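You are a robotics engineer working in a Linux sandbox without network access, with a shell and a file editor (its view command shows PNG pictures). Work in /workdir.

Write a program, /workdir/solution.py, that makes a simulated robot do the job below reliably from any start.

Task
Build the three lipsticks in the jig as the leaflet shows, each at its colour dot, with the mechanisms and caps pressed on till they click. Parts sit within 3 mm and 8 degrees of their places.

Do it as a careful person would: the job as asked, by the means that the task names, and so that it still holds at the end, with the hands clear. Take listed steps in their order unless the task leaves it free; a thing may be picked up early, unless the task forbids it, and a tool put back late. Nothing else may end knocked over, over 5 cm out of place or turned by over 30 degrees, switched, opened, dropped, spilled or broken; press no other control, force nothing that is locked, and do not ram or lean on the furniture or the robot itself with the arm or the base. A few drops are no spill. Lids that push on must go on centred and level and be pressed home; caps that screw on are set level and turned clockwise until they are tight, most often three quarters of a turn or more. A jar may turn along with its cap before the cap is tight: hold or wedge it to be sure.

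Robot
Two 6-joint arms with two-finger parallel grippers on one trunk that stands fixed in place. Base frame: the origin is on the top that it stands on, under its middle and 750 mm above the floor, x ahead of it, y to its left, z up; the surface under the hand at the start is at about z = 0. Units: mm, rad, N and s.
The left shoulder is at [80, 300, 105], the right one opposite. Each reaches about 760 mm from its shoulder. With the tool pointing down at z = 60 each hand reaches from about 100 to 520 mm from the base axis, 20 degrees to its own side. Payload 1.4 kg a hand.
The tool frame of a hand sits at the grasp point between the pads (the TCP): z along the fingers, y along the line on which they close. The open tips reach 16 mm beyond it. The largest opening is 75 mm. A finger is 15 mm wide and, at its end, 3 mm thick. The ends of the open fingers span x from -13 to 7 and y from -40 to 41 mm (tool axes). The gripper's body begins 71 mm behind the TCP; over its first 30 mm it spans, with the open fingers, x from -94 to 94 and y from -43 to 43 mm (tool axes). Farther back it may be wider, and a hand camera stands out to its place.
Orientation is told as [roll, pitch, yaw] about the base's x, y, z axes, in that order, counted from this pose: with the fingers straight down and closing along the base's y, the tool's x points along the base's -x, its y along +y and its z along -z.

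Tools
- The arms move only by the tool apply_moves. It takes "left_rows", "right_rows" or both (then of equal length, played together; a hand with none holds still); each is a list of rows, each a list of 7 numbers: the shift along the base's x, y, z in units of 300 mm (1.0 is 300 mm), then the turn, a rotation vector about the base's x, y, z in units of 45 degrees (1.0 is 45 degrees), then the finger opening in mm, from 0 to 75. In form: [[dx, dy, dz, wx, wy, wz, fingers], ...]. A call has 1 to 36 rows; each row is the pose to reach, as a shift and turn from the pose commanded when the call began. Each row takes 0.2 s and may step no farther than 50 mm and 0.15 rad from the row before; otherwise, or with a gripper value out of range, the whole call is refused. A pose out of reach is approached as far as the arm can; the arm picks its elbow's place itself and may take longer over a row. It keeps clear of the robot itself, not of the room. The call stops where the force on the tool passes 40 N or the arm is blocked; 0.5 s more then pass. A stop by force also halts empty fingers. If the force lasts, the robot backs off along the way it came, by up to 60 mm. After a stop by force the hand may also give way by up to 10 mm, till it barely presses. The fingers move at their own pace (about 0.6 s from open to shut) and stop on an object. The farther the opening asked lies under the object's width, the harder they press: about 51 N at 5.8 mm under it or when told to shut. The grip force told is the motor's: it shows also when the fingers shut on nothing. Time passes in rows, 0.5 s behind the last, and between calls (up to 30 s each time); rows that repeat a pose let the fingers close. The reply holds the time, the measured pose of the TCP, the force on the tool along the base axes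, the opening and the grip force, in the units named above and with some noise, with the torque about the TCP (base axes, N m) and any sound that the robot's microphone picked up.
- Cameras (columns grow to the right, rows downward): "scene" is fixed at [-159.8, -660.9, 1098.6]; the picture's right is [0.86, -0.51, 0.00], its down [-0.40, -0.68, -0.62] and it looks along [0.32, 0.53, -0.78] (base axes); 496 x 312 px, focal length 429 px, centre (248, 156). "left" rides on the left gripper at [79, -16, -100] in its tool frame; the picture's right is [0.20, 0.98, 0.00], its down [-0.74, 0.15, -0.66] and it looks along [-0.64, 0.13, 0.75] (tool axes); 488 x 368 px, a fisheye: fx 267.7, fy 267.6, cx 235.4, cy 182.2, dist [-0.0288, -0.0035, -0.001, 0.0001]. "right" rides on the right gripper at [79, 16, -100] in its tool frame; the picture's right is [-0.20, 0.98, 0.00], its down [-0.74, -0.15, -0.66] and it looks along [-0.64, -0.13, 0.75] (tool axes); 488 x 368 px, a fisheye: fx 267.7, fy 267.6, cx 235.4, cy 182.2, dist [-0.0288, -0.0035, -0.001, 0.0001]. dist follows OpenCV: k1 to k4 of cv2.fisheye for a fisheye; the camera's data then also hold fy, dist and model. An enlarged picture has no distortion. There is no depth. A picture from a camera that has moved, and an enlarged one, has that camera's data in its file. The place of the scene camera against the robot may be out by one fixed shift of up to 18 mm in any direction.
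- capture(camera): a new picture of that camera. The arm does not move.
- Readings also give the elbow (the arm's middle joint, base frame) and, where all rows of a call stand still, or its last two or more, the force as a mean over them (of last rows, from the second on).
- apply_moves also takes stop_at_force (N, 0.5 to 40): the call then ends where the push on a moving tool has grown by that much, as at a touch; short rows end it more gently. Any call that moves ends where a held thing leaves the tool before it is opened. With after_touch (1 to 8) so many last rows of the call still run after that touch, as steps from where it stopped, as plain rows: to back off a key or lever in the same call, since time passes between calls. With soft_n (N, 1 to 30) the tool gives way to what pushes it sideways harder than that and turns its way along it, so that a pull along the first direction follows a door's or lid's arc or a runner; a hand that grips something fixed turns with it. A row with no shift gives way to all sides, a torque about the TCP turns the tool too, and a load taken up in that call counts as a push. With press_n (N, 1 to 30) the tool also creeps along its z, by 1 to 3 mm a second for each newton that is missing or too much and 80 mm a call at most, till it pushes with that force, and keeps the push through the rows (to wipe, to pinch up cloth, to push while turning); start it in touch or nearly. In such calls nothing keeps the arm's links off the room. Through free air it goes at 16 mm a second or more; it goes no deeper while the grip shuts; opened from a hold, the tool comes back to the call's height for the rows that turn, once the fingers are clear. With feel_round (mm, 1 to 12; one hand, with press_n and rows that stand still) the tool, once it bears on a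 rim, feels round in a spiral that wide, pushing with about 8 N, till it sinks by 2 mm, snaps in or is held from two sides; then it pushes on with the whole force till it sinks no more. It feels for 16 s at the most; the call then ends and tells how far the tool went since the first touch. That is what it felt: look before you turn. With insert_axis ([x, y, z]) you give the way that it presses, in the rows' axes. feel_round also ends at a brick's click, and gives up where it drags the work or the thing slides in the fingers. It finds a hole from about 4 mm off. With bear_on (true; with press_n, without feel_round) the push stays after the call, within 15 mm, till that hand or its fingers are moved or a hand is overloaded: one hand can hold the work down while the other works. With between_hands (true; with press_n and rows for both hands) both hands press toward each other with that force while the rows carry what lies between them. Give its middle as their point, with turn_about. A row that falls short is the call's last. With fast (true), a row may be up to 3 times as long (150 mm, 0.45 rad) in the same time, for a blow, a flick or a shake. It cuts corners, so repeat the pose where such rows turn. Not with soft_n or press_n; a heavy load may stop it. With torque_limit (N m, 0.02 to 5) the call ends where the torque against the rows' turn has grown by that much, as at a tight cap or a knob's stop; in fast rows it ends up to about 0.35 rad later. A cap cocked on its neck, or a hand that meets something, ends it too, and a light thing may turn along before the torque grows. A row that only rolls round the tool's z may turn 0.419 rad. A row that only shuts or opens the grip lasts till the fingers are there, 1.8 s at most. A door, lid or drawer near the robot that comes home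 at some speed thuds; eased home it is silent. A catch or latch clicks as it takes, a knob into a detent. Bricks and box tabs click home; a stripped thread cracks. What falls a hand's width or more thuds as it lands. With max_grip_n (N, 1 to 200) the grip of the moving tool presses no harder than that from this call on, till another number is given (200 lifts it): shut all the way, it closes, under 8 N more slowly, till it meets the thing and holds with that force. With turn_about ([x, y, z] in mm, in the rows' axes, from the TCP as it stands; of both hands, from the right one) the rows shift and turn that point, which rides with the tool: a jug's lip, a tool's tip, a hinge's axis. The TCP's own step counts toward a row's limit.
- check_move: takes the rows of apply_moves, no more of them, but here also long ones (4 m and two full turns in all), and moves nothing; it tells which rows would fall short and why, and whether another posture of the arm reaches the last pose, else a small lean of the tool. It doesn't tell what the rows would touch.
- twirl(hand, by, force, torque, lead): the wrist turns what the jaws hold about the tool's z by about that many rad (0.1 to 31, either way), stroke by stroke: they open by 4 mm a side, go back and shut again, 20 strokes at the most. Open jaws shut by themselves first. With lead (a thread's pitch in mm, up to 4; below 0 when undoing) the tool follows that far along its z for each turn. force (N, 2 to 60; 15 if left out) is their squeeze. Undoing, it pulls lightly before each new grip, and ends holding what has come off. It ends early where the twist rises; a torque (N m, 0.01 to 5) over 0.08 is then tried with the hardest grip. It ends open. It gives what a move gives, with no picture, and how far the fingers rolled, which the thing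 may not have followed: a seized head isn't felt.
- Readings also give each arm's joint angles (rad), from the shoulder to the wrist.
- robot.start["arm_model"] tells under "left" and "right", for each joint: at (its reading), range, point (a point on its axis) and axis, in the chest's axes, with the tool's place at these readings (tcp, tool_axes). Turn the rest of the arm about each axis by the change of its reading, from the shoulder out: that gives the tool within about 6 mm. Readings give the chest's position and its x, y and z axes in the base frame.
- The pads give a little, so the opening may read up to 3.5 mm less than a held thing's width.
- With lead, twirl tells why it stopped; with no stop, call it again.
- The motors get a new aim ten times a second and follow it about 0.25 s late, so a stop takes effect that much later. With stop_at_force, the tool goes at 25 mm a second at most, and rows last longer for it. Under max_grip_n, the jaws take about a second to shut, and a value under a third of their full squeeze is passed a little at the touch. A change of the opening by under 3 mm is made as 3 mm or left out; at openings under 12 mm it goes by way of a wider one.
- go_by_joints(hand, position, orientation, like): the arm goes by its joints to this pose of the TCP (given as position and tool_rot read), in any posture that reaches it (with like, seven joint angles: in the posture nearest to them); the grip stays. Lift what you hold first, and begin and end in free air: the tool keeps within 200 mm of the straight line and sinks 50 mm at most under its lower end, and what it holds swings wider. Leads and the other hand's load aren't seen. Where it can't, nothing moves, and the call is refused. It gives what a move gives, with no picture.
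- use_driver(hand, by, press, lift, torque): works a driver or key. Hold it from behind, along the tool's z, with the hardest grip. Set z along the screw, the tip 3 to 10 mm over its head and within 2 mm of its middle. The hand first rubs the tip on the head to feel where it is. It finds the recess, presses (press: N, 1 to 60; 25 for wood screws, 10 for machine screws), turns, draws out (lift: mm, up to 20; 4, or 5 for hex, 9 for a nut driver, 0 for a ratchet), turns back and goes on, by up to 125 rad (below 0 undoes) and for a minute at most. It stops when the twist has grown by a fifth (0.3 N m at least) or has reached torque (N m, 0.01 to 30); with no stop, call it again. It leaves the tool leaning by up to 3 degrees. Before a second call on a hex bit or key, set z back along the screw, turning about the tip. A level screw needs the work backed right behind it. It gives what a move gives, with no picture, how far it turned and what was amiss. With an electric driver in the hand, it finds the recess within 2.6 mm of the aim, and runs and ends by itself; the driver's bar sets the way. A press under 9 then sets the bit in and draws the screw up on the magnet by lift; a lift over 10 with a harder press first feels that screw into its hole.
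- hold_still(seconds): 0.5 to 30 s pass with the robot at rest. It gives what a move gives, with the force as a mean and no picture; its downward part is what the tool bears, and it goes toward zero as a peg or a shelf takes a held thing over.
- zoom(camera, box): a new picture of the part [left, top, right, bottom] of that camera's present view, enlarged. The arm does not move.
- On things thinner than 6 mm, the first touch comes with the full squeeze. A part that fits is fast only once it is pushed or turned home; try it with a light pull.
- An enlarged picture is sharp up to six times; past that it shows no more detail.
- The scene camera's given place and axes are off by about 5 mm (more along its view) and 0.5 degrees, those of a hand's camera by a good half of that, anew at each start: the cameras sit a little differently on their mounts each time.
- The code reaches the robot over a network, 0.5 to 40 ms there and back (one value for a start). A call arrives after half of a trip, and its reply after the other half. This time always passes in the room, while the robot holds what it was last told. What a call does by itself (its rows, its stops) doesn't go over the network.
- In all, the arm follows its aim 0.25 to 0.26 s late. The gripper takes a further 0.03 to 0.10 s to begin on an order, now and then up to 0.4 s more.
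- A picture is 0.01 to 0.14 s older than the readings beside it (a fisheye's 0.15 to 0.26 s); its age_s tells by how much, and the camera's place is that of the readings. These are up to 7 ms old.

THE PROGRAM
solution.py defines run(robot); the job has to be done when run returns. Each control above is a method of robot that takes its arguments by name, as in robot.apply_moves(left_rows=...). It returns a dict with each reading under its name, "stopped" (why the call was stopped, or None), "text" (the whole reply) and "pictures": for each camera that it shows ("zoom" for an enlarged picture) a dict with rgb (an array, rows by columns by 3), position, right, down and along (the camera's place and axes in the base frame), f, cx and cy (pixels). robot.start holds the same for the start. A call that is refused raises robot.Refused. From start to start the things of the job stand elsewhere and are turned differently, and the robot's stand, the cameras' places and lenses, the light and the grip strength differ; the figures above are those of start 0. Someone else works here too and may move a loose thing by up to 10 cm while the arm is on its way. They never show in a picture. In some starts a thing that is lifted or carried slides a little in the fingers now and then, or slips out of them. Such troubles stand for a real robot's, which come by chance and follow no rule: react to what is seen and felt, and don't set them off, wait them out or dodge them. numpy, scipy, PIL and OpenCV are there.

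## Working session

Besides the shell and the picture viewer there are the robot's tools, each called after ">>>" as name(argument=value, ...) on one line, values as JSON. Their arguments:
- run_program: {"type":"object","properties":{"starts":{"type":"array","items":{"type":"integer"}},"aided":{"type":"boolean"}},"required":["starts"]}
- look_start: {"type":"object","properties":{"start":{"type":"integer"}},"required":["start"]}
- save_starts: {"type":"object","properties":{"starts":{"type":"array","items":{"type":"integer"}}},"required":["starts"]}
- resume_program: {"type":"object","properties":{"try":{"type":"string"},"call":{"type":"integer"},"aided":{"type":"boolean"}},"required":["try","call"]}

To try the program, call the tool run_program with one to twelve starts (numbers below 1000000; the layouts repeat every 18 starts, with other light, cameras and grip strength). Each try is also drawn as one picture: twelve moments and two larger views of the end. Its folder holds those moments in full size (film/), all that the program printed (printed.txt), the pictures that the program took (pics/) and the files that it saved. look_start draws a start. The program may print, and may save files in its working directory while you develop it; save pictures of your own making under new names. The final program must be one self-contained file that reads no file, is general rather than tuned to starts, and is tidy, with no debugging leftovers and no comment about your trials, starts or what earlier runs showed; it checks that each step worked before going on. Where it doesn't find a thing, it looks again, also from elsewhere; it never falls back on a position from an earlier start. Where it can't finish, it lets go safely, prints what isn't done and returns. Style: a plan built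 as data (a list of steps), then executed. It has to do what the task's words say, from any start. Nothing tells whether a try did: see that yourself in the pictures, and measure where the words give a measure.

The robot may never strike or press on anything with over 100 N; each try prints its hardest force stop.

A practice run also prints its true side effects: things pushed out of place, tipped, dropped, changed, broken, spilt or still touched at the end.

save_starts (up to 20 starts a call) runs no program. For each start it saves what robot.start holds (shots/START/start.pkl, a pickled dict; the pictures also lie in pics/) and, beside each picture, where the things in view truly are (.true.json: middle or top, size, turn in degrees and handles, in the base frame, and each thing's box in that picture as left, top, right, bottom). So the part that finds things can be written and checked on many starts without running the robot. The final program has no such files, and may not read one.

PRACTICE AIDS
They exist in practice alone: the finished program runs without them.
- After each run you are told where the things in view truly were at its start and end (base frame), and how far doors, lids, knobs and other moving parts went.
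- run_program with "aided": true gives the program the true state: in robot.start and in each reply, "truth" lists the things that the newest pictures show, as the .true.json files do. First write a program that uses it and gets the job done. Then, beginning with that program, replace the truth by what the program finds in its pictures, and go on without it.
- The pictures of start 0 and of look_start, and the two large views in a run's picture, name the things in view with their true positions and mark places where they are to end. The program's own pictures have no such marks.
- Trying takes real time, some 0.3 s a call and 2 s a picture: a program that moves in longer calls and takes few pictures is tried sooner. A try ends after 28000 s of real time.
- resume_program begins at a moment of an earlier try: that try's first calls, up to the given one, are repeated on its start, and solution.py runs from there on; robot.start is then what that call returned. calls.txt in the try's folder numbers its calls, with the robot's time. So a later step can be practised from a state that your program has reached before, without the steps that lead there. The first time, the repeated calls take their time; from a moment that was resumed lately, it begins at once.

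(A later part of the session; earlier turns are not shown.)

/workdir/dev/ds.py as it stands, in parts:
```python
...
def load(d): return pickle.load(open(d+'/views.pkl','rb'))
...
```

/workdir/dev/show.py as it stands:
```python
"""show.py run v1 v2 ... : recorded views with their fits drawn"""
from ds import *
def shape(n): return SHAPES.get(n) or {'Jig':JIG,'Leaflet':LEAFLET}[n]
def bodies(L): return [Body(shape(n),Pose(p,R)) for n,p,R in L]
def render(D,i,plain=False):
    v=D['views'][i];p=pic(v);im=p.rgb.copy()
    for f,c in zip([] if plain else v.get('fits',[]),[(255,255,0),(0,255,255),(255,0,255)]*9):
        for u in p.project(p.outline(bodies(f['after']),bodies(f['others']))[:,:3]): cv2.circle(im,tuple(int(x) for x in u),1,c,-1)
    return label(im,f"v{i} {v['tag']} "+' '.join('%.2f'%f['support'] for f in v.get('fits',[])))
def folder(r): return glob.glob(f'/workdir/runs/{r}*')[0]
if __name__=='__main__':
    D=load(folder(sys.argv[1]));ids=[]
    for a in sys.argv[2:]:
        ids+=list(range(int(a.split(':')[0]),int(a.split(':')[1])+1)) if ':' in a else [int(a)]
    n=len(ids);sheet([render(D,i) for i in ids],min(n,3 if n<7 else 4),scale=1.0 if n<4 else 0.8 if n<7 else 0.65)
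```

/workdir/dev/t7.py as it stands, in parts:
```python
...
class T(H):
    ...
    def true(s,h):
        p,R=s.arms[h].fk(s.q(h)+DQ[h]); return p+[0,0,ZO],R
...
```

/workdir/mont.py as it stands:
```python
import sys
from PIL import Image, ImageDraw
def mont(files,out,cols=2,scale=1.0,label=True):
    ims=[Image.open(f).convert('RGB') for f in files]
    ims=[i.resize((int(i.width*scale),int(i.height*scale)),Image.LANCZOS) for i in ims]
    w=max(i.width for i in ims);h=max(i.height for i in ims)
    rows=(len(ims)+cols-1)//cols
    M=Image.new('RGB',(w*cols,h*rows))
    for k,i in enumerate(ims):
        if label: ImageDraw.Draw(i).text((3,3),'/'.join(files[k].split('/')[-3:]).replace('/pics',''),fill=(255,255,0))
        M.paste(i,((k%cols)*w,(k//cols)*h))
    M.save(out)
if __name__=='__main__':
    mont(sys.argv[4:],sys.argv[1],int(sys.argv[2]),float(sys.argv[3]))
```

>>> run_program(starts=[16,4,17,1], aided=true)

```text
start 16: the program ran to its end; ended at 587 s after 512 calls; force stops 0; side effects: none; picture: runs/023_start16/film.png
truly, at the start (base frame, mm): red lipstick base middle [156.0, 475.0, 19.0], turned -79.0 degrees; steel weight middle [309.0, 36.0, 10.0], turned -97.0 degrees; pink dummy bullet middle [79.0, 3.0, 20.0], turned 38.0 degrees; gold collar middle [215.0, 486.0, 9.0], turned -79.0 degrees; black lipstick base middle [167.0, 420.0, 19.0], turned -79.0 degrees; steel weight middle [302.0, -19.0, 10.0], turned -97.0 degrees; red dummy bullet middle [457.0, 411.0, 20.0], turned -111.0 degrees; gold collar middle [368.0, 28.0, 9.0], turned -97.0 degrees; teal lipstick base middle [146.0, 530.0, 19.0], turned -79.0 degrees; steel weight middle [294.0, -75.0, 10.0], turned -97.0 degrees; purple dummy bullet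 middle [133.0, 268.0, 20.0], turned 77.0 degrees; gold collar middle [354.0, -83.0, 9.0], turned -97.0 degrees; silver mechanism middle [428.0, 21.0, 31.0], turned -97.0 degrees; red lipstick cap middle [285.0, 442.0, 24.0], turned -79.0 degrees; silver mechanism middle [421.0, -35.0, 31.0], turned -97.0 degrees; black lipstick cap middle [264.0, 552.0, 24.0], turned -79.0 degrees
truly, at the end (base frame, mm): red lipstick base middle [279.0, 296.0, 23.0], turned -157.0 degrees; gold collar middle [215.0, 486.0, 9.0], turned -79.0 degrees; black lipstick base middle [279.0, 230.0, 23.0], turned 172.0 degrees; red dummy bullet middle [279.0, 230.0, 65.0], turned -135.0 degrees; gold collar middle [368.0, 28.0, 9.0], turned -97.0 degrees; teal lipstick base middle [279.0, 164.0, 23.0], turned -173.0 degrees; gold collar middle [354.0, -83.0, 9.0], turned -97.0 degrees; silver mechanism middle [279.0, 296.0, 51.0], turned -67.0 degrees; red lipstick cap middle [285.0, 442.0, 24.0], turned -79.0 degrees; silver mechanism middle [279.0, 230.0, 51.0], turned -48.0 degrees; black lipstick cap middle [264.0, 552.0, 24.0], turned -79.0 degrees; silver mechanism middle [279.0, 164.0, 51.0], turned -77.0 degrees; teal lipstick cap middle [274.0, 497.0, 24.0], turned -79.0 degrees; red nest middle [260.0, -308.0, 21.0], turned -90.0 degrees; bronze bush middle [322.0, -310.0, 24.0], turned -90.0 degrees; black punch middle [400.0, -435.0, 25.0], turned -90.0 degrees
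SETBACK Step(kind='bullet', colour='purple', dot='teal') the left arm stays 26 mm short of its goal
SETBACK Step(kind='bullet', colour='purple', dot='teal') the left arm stays 30 mm short of its goal
SETBACK Step(kind='bullet', colour='purple', dot='teal') the left arm stays 31 mm short of its goal
SETBACK Step(kind='bullet', colour='purple', dot='teal') the left arm stays 31 mm short of its goal
SETBACK Step(kind='bullet', colour='purple', dot='teal') the left arm stays 32 mm short of its goal
SETBACK Step(kind='bullet', colour='purple', dot='teal') the left arm stays 33 mm short of its goal
SETBACK Step(kind='bullet', colour='purple', dot='teal') the left arm stays 32 mm short of its goal
SETBACK Step(kind='bullet', colour='purple', dot='teal') the left arm stays 33 mm short of its goal
GAVE UP too many setbacks

start 4: the program ran to its end; ended at 580 s after 536 calls; force stops 0; side effects: none; picture: runs/023_start4/film.png
truly, at the start (base frame, mm): red lipstick base middle [219.0, 220.0, 19.0], turned -92.0 degrees; steel weight middle [255.0, -262.0, 10.0], turned -91.0 degrees; pink dummy bullet middle [234.0, -113.0, 20.0], turned 61.0 degrees; gold collar middle [279.0, 219.0, 9.0], turned -92.0 degrees; black lipstick base middle [217.0, 164.0, 19.0], turned -92.0 degrees; steel weight middle [254.0, -318.0, 10.0], turned -91.0 degrees; red dummy bullet middle [423.0, 49.0, 20.0], turned -78.0 degrees; gold collar middle [315.0, -263.0, 9.0], turned -91.0 degrees; teal lipstick base middle [220.0, 276.0, 19.0], turned -92.0 degrees; steel weight middle [253.0, -374.0, 10.0], turned -91.0 degrees; gold collar middle [313.0, -375.0, 9.0], turned -91.0 degrees; silver mechanism middle [375.0, -264.0, 31.0], turned -91.0 degrees;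 red lipstick cap middle [337.0, 161.0, 24.0], turned -92.0 degrees; silver mechanism middle [374.0, -320.0, 31.0], turned -91.0 degrees; black lipstick cap middle [340.0, 273.0, 24.0], turned -92.0 degrees; silver mechanism middle [373.0, -376.0, 31.0], turned -91.0 degrees
truly, at the end (base frame, mm): gold collar middle [279.0, 219.0, 9.0], turned -92.0 degrees; black lipstick base middle [279.0, -70.0, 23.0], turned -86.0 degrees; red dummy bullet middle [279.0, -70.0, 65.0], turned -116.0 degrees; gold collar middle [315.0, -263.0, 9.0], turned -91.0 degrees; teal lipstick base middle [280.0, -136.0, 23.0], turned -100.0 degrees; purple dummy bullet middle [144.0, -296.0, 20.0], turned 27.0 degrees; gold collar middle [313.0, -375.0, 9.0], turned -91.0 degrees; silver mechanism middle [279.0, -70.0, 51.0], turned -51.0 degrees; red lipstick cap middle [337.0, 161.0, 24.0], turned -92.0 degrees; silver mechanism middle [279.0, -4.0, 51.0], turned -41.0 degrees; black lipstick cap middle [340.0, 273.0, 24.0], turned -92.0 degrees; silver mechanism middle [280.0, -136.0, 51.0], turned -40.0 degrees; teal lipstick cap middle [339.0, 217.0, 24.0], turned -92.0 degrees; blue parts tray middle [314.0, -319.0, 6.0], turned -91.0 degrees; white shell tray middle [279.0, 219.0, 6.0], turned -92.0 degrees; blue nest middle [260.0, -496.0, 21.0], turned -90.0 degrees
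solution.py:409: RuntimeWarning: divide by zero encountered in divide
  pixels = self.centre.astype(np.float32) + points[..., :2] * (self.f / points[..., 2:])
SETBACK Step(kind='bullet', colour='purple', dot='teal') the right arm stays 18 mm short of its goal
SETBACK Step(kind='bullet', colour='purple', dot='teal') the right arm stays 23 mm short of its goal
SETBACK Step(kind='bullet', colour='purple', dot='teal') the right arm stays 20 mm short of its goal
SETBACK Step(kind='bullet', colour='purple', dot='teal') the right arm stays 24 mm short of its goal
SETBACK Step(kind='bullet', colour='purple', dot='teal') the right arm stays 25 mm short of its goal
SETBACK Step(kind='bullet', colour='purple', dot='teal') the right arm stays 24 mm short of its goal
SETBACK Step(kind='bullet', colour='purple', dot='teal') the right arm stays 23 mm short of its goal
SETBACK Step(kind='bullet', colour='purple', dot='teal') the right arm stays 23 mm short of its goal
GAVE UP too many setbacks

start 17: the program ran to its end; ended at 1011 s after 839 calls; force stops 0; side effects: bullet rack was pushed out of place; picture: runs/023_start17/film.png
truly, at the start (base frame, mm): red lipstick base middle [217.0, 225.0, 19.0], turned -103.0 degrees; steel weight middle [251.0, -254.0, 10.0], turned -88.0 degrees; pink dummy bullet middle [501.0, -350.0, 20.0], turned 36.0 degrees; gold collar middle [275.0, 212.0, 9.0], turned -103.0 degrees; black lipstick base middle [204.0, 171.0, 19.0], turned -103.0 degrees; steel weight middle [253.0, -310.0, 10.0], turned -88.0 degrees; gold collar middle [311.0, -252.0, 9.0], turned -88.0 degrees; teal lipstick base middle [229.0, 280.0, 19.0], turned -103.0 degrees; steel weight middle [255.0, -366.0, 10.0], turned -88.0 degrees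; gold collar middle [315.0, -364.0, 9.0], turned -88.0 degrees; silver mechanism middle [371.0, -250.0, 31.0], turned -88.0 degrees; red lipstick cap middle [321.0, 144.0, 24.0], turned -103.0 degrees; silver mechanism middle [373.0, -306.0, 31.0], turned -88.0 degrees; black lipstick cap middle [346.0, 253.0, 24.0], turned -103.0 degrees; silver mechanism middle [375.0, -362.0, 31.0], turned -88.0 degrees; teal lipstick cap middle [334.0, 198.0, 24.0], turned -103.0 degrees
truly, at the end (base frame, mm): gold collar middle [279.0, -5.0, 45.0], turned -143.0 degrees; teal lipstick base middle [279.0, -136.0, 23.0], turned -113.0 degrees; gold collar middle [280.0, -136.0, 45.0], turned -38.0 degrees; red lipstick cap middle [279.0, -5.0, 69.0], turned -144.0 degrees; black lipstick cap middle [279.0, -70.0, 69.0], turned -154.0 degrees; silver mechanism middle [279.0, -136.0, 51.0], turned -37.0 degrees; teal lipstick cap middle [279.0, -136.0, 69.0], turned -144.0 degrees; bullet rack middle [340.0, -99.0, 7.0], turned -81.0 degrees; blue nest middle [260.0, -496.0, 21.0], turned -90.0 degrees; brass thumb nut middle [322.0, -494.0, 17.0], turned -90.0 degrees; brass thumb nut middle [322.0, -552.0, 17.0], turned -90.0 degrees; yellow die spring middle [384.0, -494.0, 39.0], turned -90.0 degrees; blue parts tray middle [301.0, -319.0, 6.0], turned -86.0 degrees; wooden peg board middle [320.0, -552.0, 14.0], turned -90.0 degrees; leaflet middle [494.0, -219.0, 133.0], turned -76.0 degrees; red nest middle [260.0, -608.0, 21.0], turned -90.0 degrees
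SETBACK Step(kind='collar', colour='', dot='black') the collar is not under the fingers
SETBACK Step(kind='collar', colour='', dot='black') the collar is not under the fingers
SETBACK Step(kind='cap', colour='black', dot='black') the black cap does not come into line with its seat

start 1: the program ran to its end; ended at 735 s after 3803 calls; force stops 0; side effects: none; picture: runs/023_start1/film.png
truly, at the start (base frame, mm): red lipstick base middle [183.0, 500.0, 19.0], turned -73.0 degrees; steel weight middle [133.0, 25.0, 10.0], turned -77.0 degrees; pink dummy bullet middle [380.0, 346.0, 20.0], turned -35.0 degrees; gold collar middle [240.0, 517.0, 9.0], turned -73.0 degrees; black lipstick base middle [199.0, 446.0, 19.0], turned -73.0 degrees; steel weight middle [146.0, -30.0, 10.0], turned -77.0 degrees; red dummy bullet middle [154.0, 296.0, 20.0], turned -155.0 degrees; gold collar middle [191.0, 39.0, 9.0], turned -77.0 degrees; teal lipstick base middle [167.0, 554.0, 19.0], turned -73.0 degrees; steel weight middle [158.0, -84.0, 10.0], turned -77.0 degrees; purple dummy bullet middle [336.0, 321.0, 20.0], turned -60.0 degrees; gold collar middle [217.0, -71.0, 9.0], turned -77.0 degrees; silver mechanism middle [250.0, 52.0, 31.0], turned -77.0 degrees; red lipstick cap middle [314.0, 481.0, 24.0], turned -73.0 degrees; silver mechanism middle [263.0, -2.0, 31.0], turned -77.0 degrees; black lipstick cap middle [282.0, 588.0, 24.0], turned -73.0 degrees
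truly, at the end (base frame, mm): red lipstick base middle [279.0, 296.0, 23.0], turned -144.0 degrees; pink dummy bullet middle [279.0, 296.0, 65.0], turned -39.0 degrees; gold collar middle [240.0, 517.0, 9.0], turned -73.0 degrees; black lipstick base middle [279.0, 230.0, 23.0], turned -136.0 degrees; red dummy bullet middle [154.0, 296.0, 20.0], turned -155.0 degrees; gold collar middle [191.0, 39.0, 9.0], turned -77.0 degrees; teal lipstick base middle [279.0, 164.0, 23.0], turned -175.0 degrees; purple dummy bullet middle [336.0, 321.0, 20.0], turned -60.0 degrees; silver mechanism middle [279.0, 296.0, 51.0], turned -27.0 degrees; red lipstick cap middle [314.0, 481.0, 24.0], turned -73.0 degrees; silver mechanism middle [279.0, 230.0, 51.0], turned -37.0 degrees; black lipstick cap middle [282.0, 588.0, 24.0], turned -73.0 degrees; silver mechanism middle [279.0, 164.0, 51.0], turned -47.0 degrees; teal lipstick cap middle [298.0, 534.0, 24.0], turned -73.0 degrees; red nest middle [260.0, -308.0, 21.0], turned -90.0 degrees; bronze bush middle [322.0, -310.0, 24.0], turned -90.0 degrees
SETBACK Step(kind='bullet', colour='red', dot='black') the left arm stays 25 mm short of its goal
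SETBACK Step(kind='bullet', colour='red', dot='black') neither arm can get at the red bullet
SETBACK Step(kind='bullet', colour='red', dot='black') neither arm can get at the red bullet
SETBACK Step(kind='bullet', colour='red', dot='black') neither arm can get at the red bullet
SETBACK Step(kind='bullet', colour='red', dot='black') neither arm can get at the red bullet
SETBACK Step(kind='bullet', colour='red', dot='black') neither arm can get at the red bullet
SETBACK Step(kind='bullet', colour='red', dot='black') neither arm can get at the red bullet
SETBACK Step(kind='bullet', colour='red', dot='black') neither arm can get at the red bullet
GAVE UP too many setbacks
```

View /workdir/runs/023_start17/film.png

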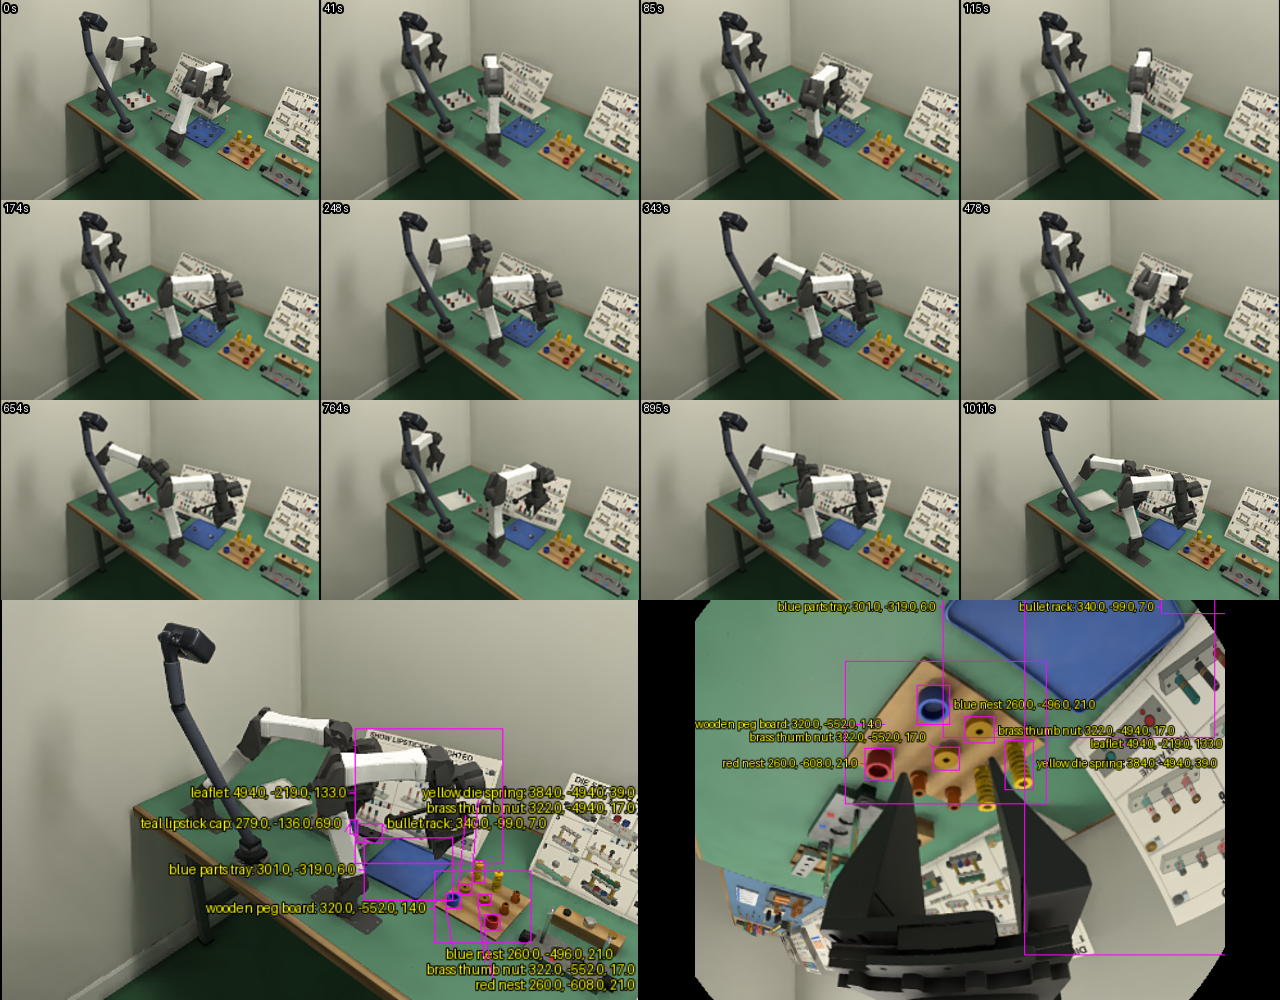

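```bash
cd /workdir; cat > dev/moved.py <<'E'
"""moved.py run name : where a thing truly was over the views"""
from show import *
D=load(folder(sys.argv[1]))
for name in sys.argv[2:]:
    last=set()
    for i,v in enumerate(D['views']):
        now={tuple(int(x) for x in t['centre']) for t in v['truth'] or [] if name in t['name']}
        new=[c for c in now if not any(np.linalg.norm(np.subtract(c,d))<2 for d in last)]
        if new: print(name,'v',i,'call',v['call'],v['tag'],new)
        last|=now
E
cd dev; python moved.py 023_start17 rack "blue parts" "white shell"; grep -n "STEP\|SETBACK" ../runs/023_start17/log.txt | cut -c1-120; grep -n "stays" -B8 ../runs/023_start16/log.txt | head -40 | cut -c1-170
```

```text
14:STEP 0 Step(kind='base', colour='red', dot='red') at call 120
57:STEP 1 Step(kind='base', colour='black', dot='black') at call 156
91:STEP 2 Step(kind='base', colour='teal', dot='teal') at call 187
120:STEP 3 Step(kind='weight', colour='', dot='red') at call 216
154:STEP 4 Step(kind='weight', colour='', dot='black') at call 248
197:STEP 5 Step(kind='weight', colour='', dot='teal') at call 283
226:STEP 6 Step(kind='mechanism', colour='', dot='red') at call 310
293:STEP 7 Step(kind='mechanism', colour='', dot='black') at call 363
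335:STEP 8 Step(kind='mechanism', colour='', dot='teal') at call 401
375:STEP 9 Step(kind='bullet', colour='pink', dot='red') at call 437
423:STEP 10 Step(kind='bullet', colour='red', dot='black') at call 477
455:STEP 11 Step(kind='bullet', colour='purple', dot='teal') at call 508
488:STEP 12 Step(kind='collar', colour='', dot='red') at call 540
523:STEP 13 Step(kind='collar', colour='', dot='black') at call 574
528:SETBACK the collar is not under the fingers
532:SETBACK the collar is not under the fingers
600:STEP 14 Step(kind='collar', colour='', dot='teal') at call 643
644:STEP 15 Step(kind='cap', colour='red', dot='red') at call 681
686:STEP 16 Step(kind='cap', colour='black', dot='black') at call 722
745:SETBACK the black cap does not come into line with its seat
778:STEP 17 Step(kind='cap', colour='teal', dot='teal') at call 793
435-  #456 l x5 ask [ 0.46  0.2  45.04] got [-0.6   0.42 43.67] F [ 0.  -0.3 -0.9] w 29.2   
436-    v139 fit_stack base sup 0.81 n 312 px/mm 6.2 moved [-0.12 -0.26  0.35] [ 0.05 -0.    0.  ] sd [0.06 0.03 0.15]
437-    v139 check_top bullet sup 0.78 n 41 px/mm 7.0 moved [ 0.35  0.1  -0.21] [-0.09  0.56  0.01] sd [0.33 0.15 0.35]
438-STEP 11 Step(kind='bullet', colour='purple', dot='teal') at call 457
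439-  #460 l x5 ask [-24.14  11.5  -49.88] got [-14.62   6.81 -29.07] F [0.4 0.8 0.3] w 29.2   
440-  #461 l x3 ask [ -6.56   2.92 -22.96] got [0.  0.1 0. ] F [ 0.   0.4 -0.3] w 29.2   
441-  #462 l x3 ask [ -6.56   2.85 -22.96] got [0. 0. 0.] F [ 0.4  0.5 -0.5] w 29.2   
442-  #463 l x3 ask [ -6.56   2.85 -22.96] got [0. 0. 0.] F [ 0.2  0.1 -0.1] w 29.2   
443:SETBACK the left arm stays 26 mm short of its goal
444-  #465 l x3 ask [ 1.48  0.4  26.71] got [-0.49 -1.85  7.69] F [ 0.4  0.8 -1.4] w 29.2   
445-  #466 l x2 ask [-7.24  6.37 20.35] got [-0.08 -0.13  0.32] F [ 0.3  0.  -1.1] w 29.2   
446-  #467 l x4 ask [ -9.24   5.8  -30.08] got [-0.02  1.01 -3.97] F [-1.5 -0.5  0.4] w 29.2   
447-  #468 l x3 ask [ -6.45   3.34 -26.77] got [-0.  -0.   0.1] F [-1.6 -0.4 -0.2] w 29.2   
448-  #469 l x3 ask [ -6.45   3.34 -26.87] got [ 0.   0.1 -0.1] F [ 0.  -0.8  1.2] w 29.2   
449-  #470 l x3 ask [ -6.45   3.27 -26.77] got [0. 0. 0.] F [-0.4  0.3  1.5] w 29.2   
450:SETBACK the left arm stays 30 mm short of its goal
451-  #472 l x3 ask [ 1.62  0.3  22.82] got [0.07 0.25 3.35] F [ 0.6  0.1 -0.8] w 29.2   
452-  #473 l x2 ask [-7.34  5.07 20.75] got [-0.12 -0.33  0.14] F [ 0.   0.2 -0.7] w 29.2   
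453-  #474 l x4 ask [ -9.24   4.7  -29.48] got [ 0.27  0.89 -1.74] F [ 0.  -0.5  0.4] w 29.2   
454-  #475 l x3 ask [ -6.74   2.65 -28.42] got [0.11 0.1  0.  ] F [-0.9  0.6 -0.5] w 29.2   
455-  #476 l x3 ask [ -6.81   2.58 -28.42] got [0. 0. 0.] F [ 0.2 -0.7  0. ] w 29.2   
456-  #477 l x3 ask [ -6.81   2.58 -28.42] got [0. 0. 0.] F [ 0.4 -0.6  0.4] w 29.2   
457:SETBACK the left arm stays 31 mm short of its goal
458-  #479 l x3 ask [ 1.15  0.21 21.41] got [0.54 0.05 2.58] F [ 1.  -0.7  0.5] w 29.2   
459-  #480 l x2 ask [-8.24  4.27 19.85] got [ 0.1 -0.2  0. ] F [ 0.6 -0.4 -0.7] w 29.2   
460-  #481 l x4 ask [-10.34   3.8  -30.28] got [ 0.41 -0.09 -2.59] F [-0.4  0.3 -0.1] w 29.2   
461-  #482 l x3 ask [ -7.59   2.72 -28.35] got [ 0.01  0.21 -0.03] F [-0.7  0.8  0.1] w 29.2   
462-  #483 l x3 ask [ -7.59   2.58 -28.34] got [ 0.   0.  -0.1] F [-0.1 -1.   0.1] w 29.2   
463-  #484 l x3 ask [ -7.59   2.58 -28.24] got [0. 0. 0.] F [ 0.2 -0.1  1.2] w 29.2   
464:SETBACK the left arm stays 31 mm short of its goal
465-  #486 l x3 ask [ 1.17  0.2  21.57] got [ 0.05 -0.14  2.28] F [ 0.  -0.3 -0.2] w 29.2   
466-  #487 l x2 ask [-8.84  4.47 20.35] got [-0.1  -0.86  0.58] F [ 0.3  0.1 -0.3] w 29.2   
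467-  #488 l x4 ask [-10.84   4.6  -30.38] got [-0.26  0.34 -2.06] F [-0.3  0.1 -0.1] w 29.2   
468-  #489 l x3 ask [ -7.45   3.   -29.05] got [0. 0. 0.] F [ 0.7 -0.9  0.6] w 29.2   
469-  #490 l x3 ask [ -7.45   3.   -29.05] got [0. 0. 0.] F [-0.9  0.4  0.3] w 29.2   
470-  #491 l x3 ask [ -7.45   3.   -29.05] got [0. 0. 0.] F [-0.5 -0.8  0.9] w 29.2   
471:SETBACK the left arm stays 32 mm short of its goal
472-  #493 l x3 ask [ 1.17  0.18 20.78] got [ 0.94 -0.04  1.82] F [ 0.4 -0.6 -0.2] w 29.2   
473-  #494 l x2 ask [-9.54  4.97 20.05] got [ 0.02  0.01 -0.  ] F [0.3 1.3 0.2] w 29.2   
474-  #495 l x4 ask [-11.54   4.3  -30.08] got [-0.73 -0.52 -1.45] F [-0.8  0.1  0.3] w 29.2   
```

```bash
cd /workdir; sed -n '1,13p;375,392p' runs/023_start17/log.txt | cut -c1-200; grep -A14 "^#461 " runs/023_start16/texts.txt | cut -c1-400; grep -A3 "^#458 " runs/023_start16/texts.txt | cut -c1-400; python - <<'E'
import json,glob
for f in glob.glob('shots/17/pics/*.true.json'):
    print([ (t['name'],t['centre'],t.get('turn',t.get('yaw'))) for t in json.load(open(f))['things'] if 'leaflet' in t['name'] or 'rack' in t['name'] or 'tray' in t['name']])
E
ls runs/023_start17/film
```

```text
  #1 r x2 ask [ 0.15  0.   17.21] got [ 0.13  0.5  16.79] F [-0.5 -0.3  0.5] w 75.1   
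  #3 l x2 ask [ 0.14 -0.   23.8 ] got [-0.66 -0.69 22.6 ] F [-1.   0.9  0.1] w 75.1   
  #12 l x10 ask [-37.18 -19.52 -23.99] got [-35.57 -18.65 -26.6 ] F [-0.2  0.   0.8] w 75.1   
  #14 l x10 ask [-38.91 -19.34  26.81] got [-40.41 -19.69  26.16] F [-1.2  0.6 -0.6] w 75.1   
  #24 r x9 ask [ 19.98 -10.63 -29.24] got [ 20.47 -10.15 -29.63] F [ 0.  -0.5 -0.1] w 75.1   
  #26 r x8 ask [  8.03 -15.97  26.84] got [  8.13 -14.46  25.96] F [0.4 0.7 0.1] w 75.1   
    v13 find_leaflet Leaflet sup 0.50 n 173 px/mm 0.8 moved [-32.81  45.38  10.48] [-0.27  3.05 -0.08] sd [0.79 0.67 0.58]
    v13 find_leaflet Leaflet sup 0.96 n 173 px/mm 0.7 moved [-12.81   3.18   0.05] [-0.11 -0.7  -6.2 ] sd [0.7  0.16 0.53]
    v13 find_leaflet Leaflet sup 0.57 n 174 px/mm 0.7 moved [ 10.38 -41.39  -3.58] [  0.07  -2.5  -11.13] sd [0.92 0.44 0.65]
  #38 r x4 ask [ 35.66  29.34 -23.92] got [ 35.64  28.39 -21.51] F [-0.6  0.1 -1.7] w 75.1   
  #53 l x2 ask [-14.74  14.93  -0.32] got [-14.65  14.65   0.1 ] F [ 0.6 -0.8 -0.4] w 75.1   
holes {'teal': np.int64(2), 'black': np.int64(1), 'red': np.int64(0)} leaflet [475.3  -68.56   0.05]
PARTS mechanism [ 376. -360.    5.] 0.82; weight [ 252. -252.    6.] 0.80; pink bullet [ 504. -351.   -0.] 0.77; mechanism [ 374. -304.    5.] 0.76; mechanism [ 371. -247.    5.] 0.76; red base [218. 
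STEP 9 Step(kind='bullet', colour='pink', dot='red') at call 437
  #439 r x2 ask [ 0.24 -0.14 26.18] got [ 1.25  0.71 26.72] F [ 0.1 -0.2 -0.8] w 29.3   
  #441 r x3 ask [  1.45  -0.05 -56.25] got [  1.37  -0.01 -61.76] F [ 0.7 -0.1  0.5] w 29.3   
  #442 r x2 ask [0.11 0.25 5.35] got [-0.9   0.78  3.97] F [-0.9 -1.1 -0.2] w 29.3   
  #444 r x4 ask [ -2.32   0.53 -20.46] got [ -0.98   1.23 -18.69] F [ 0.3 -0.5  0.7] w 29.3 {'stop_at_force': 15}  
    v142 pick bullet sup 0.81 n 115 px/mm 8.8 moved [-0.52 -0.87  0.37] [-1.06  0.41 -0.  ] sd [0.09 0.12 0.14]
  #446 r x4 ask [ -1.93  -1.56 -24.45] got [ -0.85  -0.69 -20.41] F [ 1.1  0.6 -0.7] w 29.3 {'stop_at_force': 15}  
  #447 r x2 ask [-0.73 -0.55 -3.95] got [-1.57 -0.49 -3.98] F [-0.2  0.6 -0.1] w 29.3 {'stop_at_force': 15}  
    v143 pick bullet sup 0.76 n 111 px/mm 8.9 moved [-0.1  -0.08 -0.66] [-2.18  1.37 -0.  ] sd [0.09 0.11 0.12]
  #449 r x3 ask [0. 0. 0.] got [ 0.3  -0.71 -0.16] F [ 0.1 -0.5  0.1] w 9.9   
  #450 r x2 ask [ 0.06  0.06 15.04] got [-1.15 -0.55  9.34] F [-1.1  1.3 -0.9] w 9.9   
    v144 measure_load bullet sup 0.78 n 78 px/mm 9.0 moved [1.1  0.54 0.22] [-2.54  1.04  0.02] sd [0.11 0.16 0.16]
    v144 measure_load bullet sup 0.78 n 79 px/mm 9.0 moved [0.9  0.25 0.55] [-2.15  0.59  0.02] sd [0.09 0.12 0.12]
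  #455 r x3 ask [-35.12  19.07   2.97] got [-35.2   18.55   1.98] F [1.  0.7 0.5] w 9.9   
  #456 r x2 ask [0.47 1.07 0.66] got [0.88 0.4  1.6 ] F [-1.5 -1.2 -0.2] w 9.9   
    v145 measure_load bullet sup 0.78 n 75 px/mm 9.1 moved [ 0.44 -0.71 -0.09] [-1.09 -0.14  0.  ] sd [0.12 0.11 0.13]
    v145 measure_load bullet sup 0.78 n 75 px/mm 9.1 moved [ 0.43 -0.72 -0.09] [-1.11 -0.12  0.  ] sd [0.12 0.11 0.13]
    v146 line_up Jig sup 0.79 n 808 px/mm 2.6 moved [-2.04  0.83  0.16] [-0.09  0.19 -0.06] sd [0.11 0.07 0.15]
#461 apply_moves []
clock: 550.6
left_position: [139.6, 275.5, 112.2]
left_tool_rot: [0.131, 0.295, -1.534]
left_wrist_force: [0.0, 0.4, -0.3]
left_moment: [0.0, -0.02, 0.04]
left_width: 29.2
left_grasp_force: 0.0
left_joint angles: [1.084, -0.499, 0.0, 2.339, 1.511, 1.817, -0.443]
left_elbow: [10.1, 394.1, 336.9]
left hand out of reach, approached as far as the arm can: row 1 (row 1: the arm would meet the robot's body; short by 12.0 mm and 0.052 rad)
right_position: [222.4, -435.8, 181.0]
right_tool_rot: [0.007, -0.246, -0.698]
right_wrist_force: [-0.1, 0.6, 0.4]
right_moment: [0.0, -0.03, 0.04]
#458 check_move []
left hand would fall short: row 6, 7, 8 (row 6: joint 4 at its end (1 is at the shoulder); short by 23.0 mm and 0.209 rad; no clear posture reaches the last pose from here; it does with the tool turned by [0.035, 0.244, 0.087] rad about the base axes)
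#459 apply_moves []
clock: 548.7
[]
[]
[]
00_0s.png
01_41s.png
02_85s.png
03_115s.png
04_174s.png
05_248s.png
06_343s.png
07_478s.png
08_654s.png
09_764s.png
10_895s.png
11_1011s.png
```

```bash
cd /workdir; python mont.py /tmp/m.png 3 0.85 runs/023_start17/film/0[0-9]* runs/023_start17/film/1[01]*; grep -A18 "^#45[134] \|^#440 " runs/023_start17/texts.txt | grep -v "^left\|chest\|moment\|grasp\|width" | cut -c1-250
```

```text
#440 apply_moves []
clock: 594.6
right_position: [499.3, -358.7, 141.7]
right_tool_rot: [0.04, -0.557, 1.014]
right_wrist_force: [-0.6, 0.0, 0.1]
right_joint angles: [-0.246, 0.634, 0.0, 0.93, 1.435, 1.03, -1.232]
right_elbow: [231.2, -342.9, 317.9]
right joints allow a turn about the tool's z of: [0.524, -0.698]
--
#453 apply_moves []
clock: 606.7
right_position: [497.6, -358.3, 144.6]
right_tool_rot: [0.037, -0.553, 1.012]
right_wrist_force: [-1.6, 0.4, -0.2]
right_joint angles: [-0.244, 0.621, 0.0, 0.937, 1.433, 1.033, -1.227]
right_elbow: [229.1, -342.0, 320.2]
right joints allow a turn about the tool's z of: [0.698, -0.698]
--
#454 apply_moves []
clock: 611.1
right_position: [306.3, -33.6, 140.0]
right_tool_rot: [0.077, -0.51, 0.826]
right_wrist_force: [1.1, -0.7, 0.2]
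right_joint angles: [0.784, 0.047, 0.0, 1.752, 0.834, 1.473, -0.037]
right_elbow: [83.0, -277.0, 369.2]
right joints allow a turn about the tool's z of: [2.094, -2.094]
```

View /tmp/m.png

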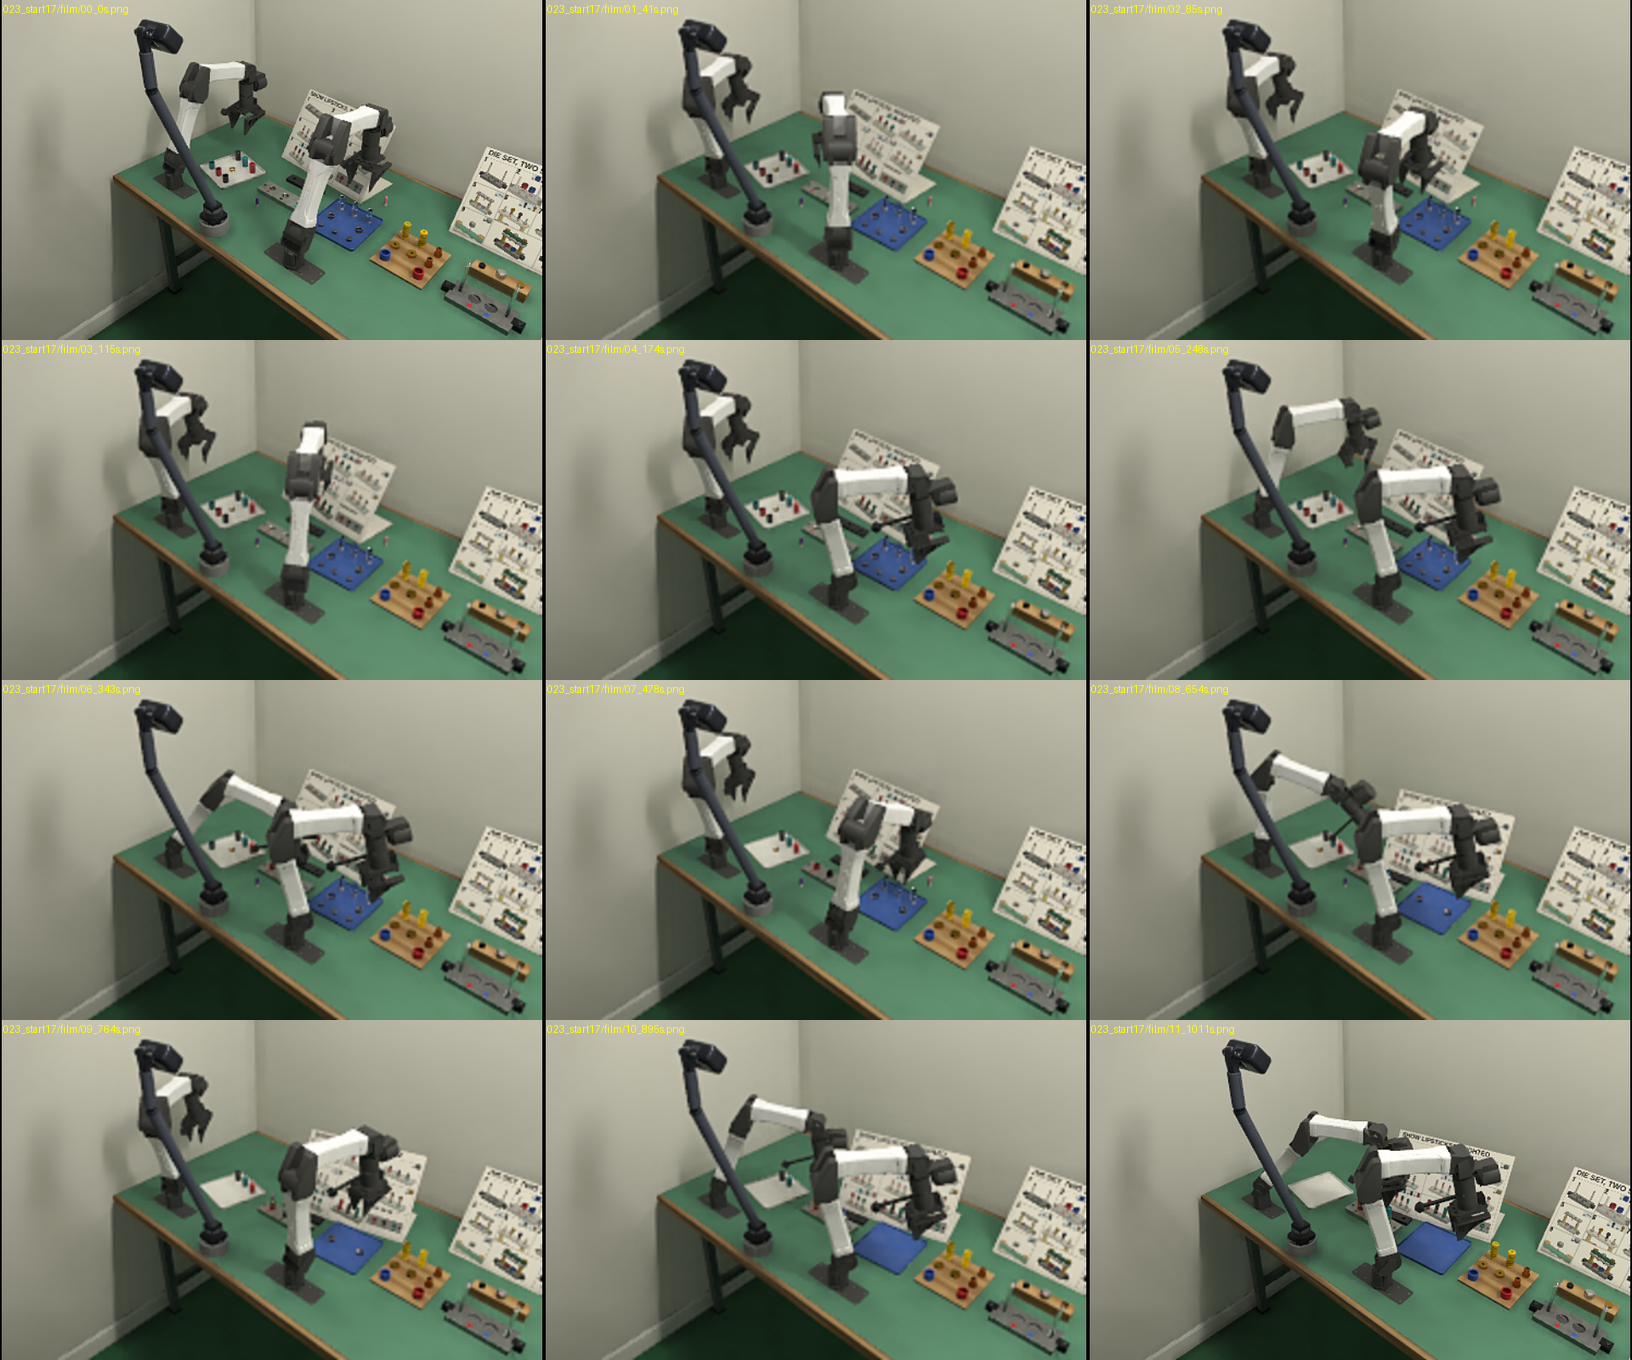

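```bash
cd /workdir; sed -n '523,540p;700,745p' runs/023_start17/log.txt | grep -v measure_load | cut -c1-150; cd dev; export OMP_NUM_THREADS=1 OPENBLAS_NUM_THREADS=1; python - <<'E'
from show import *
D=load(folder('023_start17'))
print([(i,v['call']) for i,v in enumerate(D['views']) if v['tag'].startswith('13')][:12])
E
```

```text
STEP 13 Step(kind='collar', colour='', dot='black') at call 574
  #575 l x3 ask [ 0.46  0.86 38.48] got [ 1.01  0.92 41.77] F [ 1.3 -2.3 -0.7] w 42.6   
  #579 r x3 ask [  1.65   0.01 -52.2 ] got [  4.     1.32 -50.9 ] F [ 0.   0.3 -0.3] w 42.3   
  #581 r x7 ask [ -2.49  -1.33 -52.37] got [ -2.    -3.07 -52.34] F [ 0.4 -0.4  1. ] w 42.3 {'stop_at_force': 15}  
    v181 pick collar sup 0.18 n 233 px/mm 12.1 moved [-6.32 -6.9   1.1 ] [ 0.73  0.47 -0.  ] sd [0.28 0.05 0.3 ]
SETBACK the collar is not under the fingers
  #586 r x3 ask [  0.55   1.45 -54.16] got [  2.96  -0.34 -52.14] F [-0.1  0.   0.4] w 42.3   
  #588 r x7 ask [ -2.57   1.84 -52.48] got [ -1.91   4.48 -53.05] F [-0.9 -0.1  0.5] w 42.3 {'stop_at_force': 15}  
    v183 pick collar sup 0.19 n 212 px/mm 11.8 moved [-7.18 -7.39 -0.24] [-1.13  1.27  0.  ] sd [0.29 0.15 0.33]
SETBACK the collar is not under the fingers
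  #591 r x3 ask [-18.69   0.67  49.5 ] got [-18.9    2.18  49.13] F [ 0.1  0.9 -0.8] w 42.3   
  #595 r x3 ask [ -2.27   2.49 -55.89] got [ -1.3    2.96 -55.05] F [ 0.3 -0.6  0.4] w 42.3   
  #597 r x7 ask [ -1.7    1.59 -51.36] got [ -1.87   1.87 -50.7 ] F [ 0.  -0.6 -0.2] w 42.3 {'stop_at_force': 15}  
    v186 pick collar sup 0.87 n 232 px/mm 11.5 moved [ 0.28 -0.21  0.07] [-0.25 -0.34  0.  ] sd [0.12 0.02 0.12]
  #599 r x3 ask [  0.93  -0.43 -11.98] got [  1.54  -0.59 -11.88] F [-0.2  0.4  0.3] w 42.3 {'stop_at_force': 15}  
    v187 pick collar sup 0.90 n 231 px/mm 12.2 moved [ 0.2  -0.38  0.25] [-0.23 -0.25 -0.  ] sd [0.12 0.02 0.11]
  #601 r x3 ask [0. 0. 0.] got [-0.38  0.3  -0.4 ] F [0.2 0.  1.3] w 22.6   
  #602 r x2 ask [ 0.2 -0.  15.1] got [-0.37 -0.02 12.8 ] F [-0.2  0.4  0.1] w 22.6   
    v226 line_up Jig sup 0.68 n 1621 px/mm 1.9 moved [ 0.44 -3.05 -0.63] [0.55 0.01 1.5 ] sd [0.09 0.09 0.17]
  #741 l x2 ask [ -0.1   -4.33 -11.97] got [  0.87  -3.64 -12.29] F [ 1.5 -2.   1. ] w 22.9   
  #742 l x2 ask [-0.54 -0.38 -5.86] got [-0.29  0.11 -8.56] F [-0.4 -0.6  1.1] w 22.9   
    v227 fit_stack base sup 0.65 n 206 px/mm 4.8 moved [-1.08 -0.18  1.39] [ 0.1  -0.26 -0.  ] sd [0.11 0.12 0.23]
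  #744 l x2 ask [-1.22 -0.47 -3.33] got [-0.94 -1.2  -4.29] F [ 0.9 -1.5  1. ] w 22.9   
    v228 fit_stack base sup 0.70 n 157 px/mm 5.0 moved [-0.7   0.85 -0.73] [ 0.02 -0.13 -0.  ] sd [0.11 0.13 0.22]
  #746 l x2 ask [ 0.22  0.51 18.66] got [-0.05 -0.36 21.32] F [-0.6  0.5 -1.1] w 22.9   
  #747 l x2 ask [-2.04  1.39 -7.57] got [ -1.27   1.48 -11.16] F [ 1.4 -1.3  1.1] w 22.9   
  #748 l x2 ask [-0.41  0.04 -2.43] got [-0.94  0.04 -1.14] F [ 0.2 -1.3  0.3] w 22.9   
    v229 fit_stack base sup 0.69 n 242 px/mm 4.6 moved [ 0.42 -0.94  0.82] [-0.02 -0.1  -0.  ] sd [0.11 0.12 0.22]
  #750 l x2 ask [ 0.29 -0.63 -5.52] got [-0.03  0.48 -6.02] F [ 1.1 -0.9  0.6] w 22.9   
    v230 fit_stack base sup 0.68 n 167 px/mm 5.0 moved [ 0.78  0.19 -0.24] [-0.04 -0.08 -0.  ] sd [0.12 0.13 0.22]
  #752 l x2 ask [ 0.76 -0.64 -2.35] got [ 0.41 -0.86 -1.31] F [-0.3 -0.7  0.2] w 22.9   
    v231 fit_stack base sup 0.67 n 166 px/mm 5.0 moved [ 0.01  0.12 -0.21] [-0.03 -0.04 -0.  ] sd [0.12 0.13 0.21]
  #754 l x2 ask [ 0.21  0.48 17.38] got [-0.53  0.52 18.91] F [-0.6 -0.2 -0.6] w 22.9   
  #755 l x2 ask [ 1.11 -0.66 -6.38] got [ 1.08 -0.58 -5.24] F [-0.1  0.2 -0.5] w 22.9   
  #756 l x2 ask [ 0.04 -0.11 -7.17] got [ 0.13 -0.1  -8.1 ] F [-0.2  0.6 -0.7] w 22.9   
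    v232 fit_stack base sup 0.66 n 218 px/mm 4.7 moved [0.48 0.09 0.36] [-0.03  0.02 -0.  ] sd [0.12 0.13 0.22]
  #758 l x2 ask [ 0.35  0.05 -5.87] got [ 0.3   0.9  -7.91] F [ 0.4 -0.3  0.2] w 22.9   
    v233 fit_stack base sup 0.67 n 139 px/mm 5.1 moved [0.28 0.41 0.1 ] [ 0.   -0.06 -0.  ] sd [0.11 0.12 0.2 ]
  #760 l x2 ask [ 0.24  0.55 20.01] got [-0.59 -0.08 22.84] F [-0.7  0.8 -0.1] w 22.9   
  #761 l x2 ask [ 0.97 -0.48 -7.7 ] got [ 1.09 -0.85 -6.95] F [ 0.3  0.1 -0.1] w 22.9   
  #762 l x2 ask [-0.04  0.18 -6.77] got [  0.13   0.17 -10.67] F [ 0.3 -0.1 -0.2] w 22.9   
    v234 fit_stack base sup 0.68 n 188 px/mm 4.8 moved [-0.75 -0.73 -0.06] [-0.02  0.   -0.  ] sd [0.12 0.13 0.22]
  #764 l x2 ask [-0.5  -0.2  -3.64] got [ 0.83 -0.56 -4.09] F [ 1.3 -2.1  0.2] w 22.9   
    v235 fit_stack base sup 0.69 n 176 px/mm 5.0 moved [0.39 0.37 0.24] [-0.02 -0.02 -0.  ] sd [0.11 0.12 0.21]
  #766 l x2 ask [ 0.23  0.52 19.1 ] got [-0.87 -0.25 21.43] F [ 0.5 -0.4  0.1] w 22.9   
SETBACK the black cap does not come into line with its seat
[(180, 580), (181, 582), (182, 587), (183, 589), (184, 592), (185, 596), (186, 598), (187, 600), (188, 603), (189, 608), (190, 609), (191, 612)]
```

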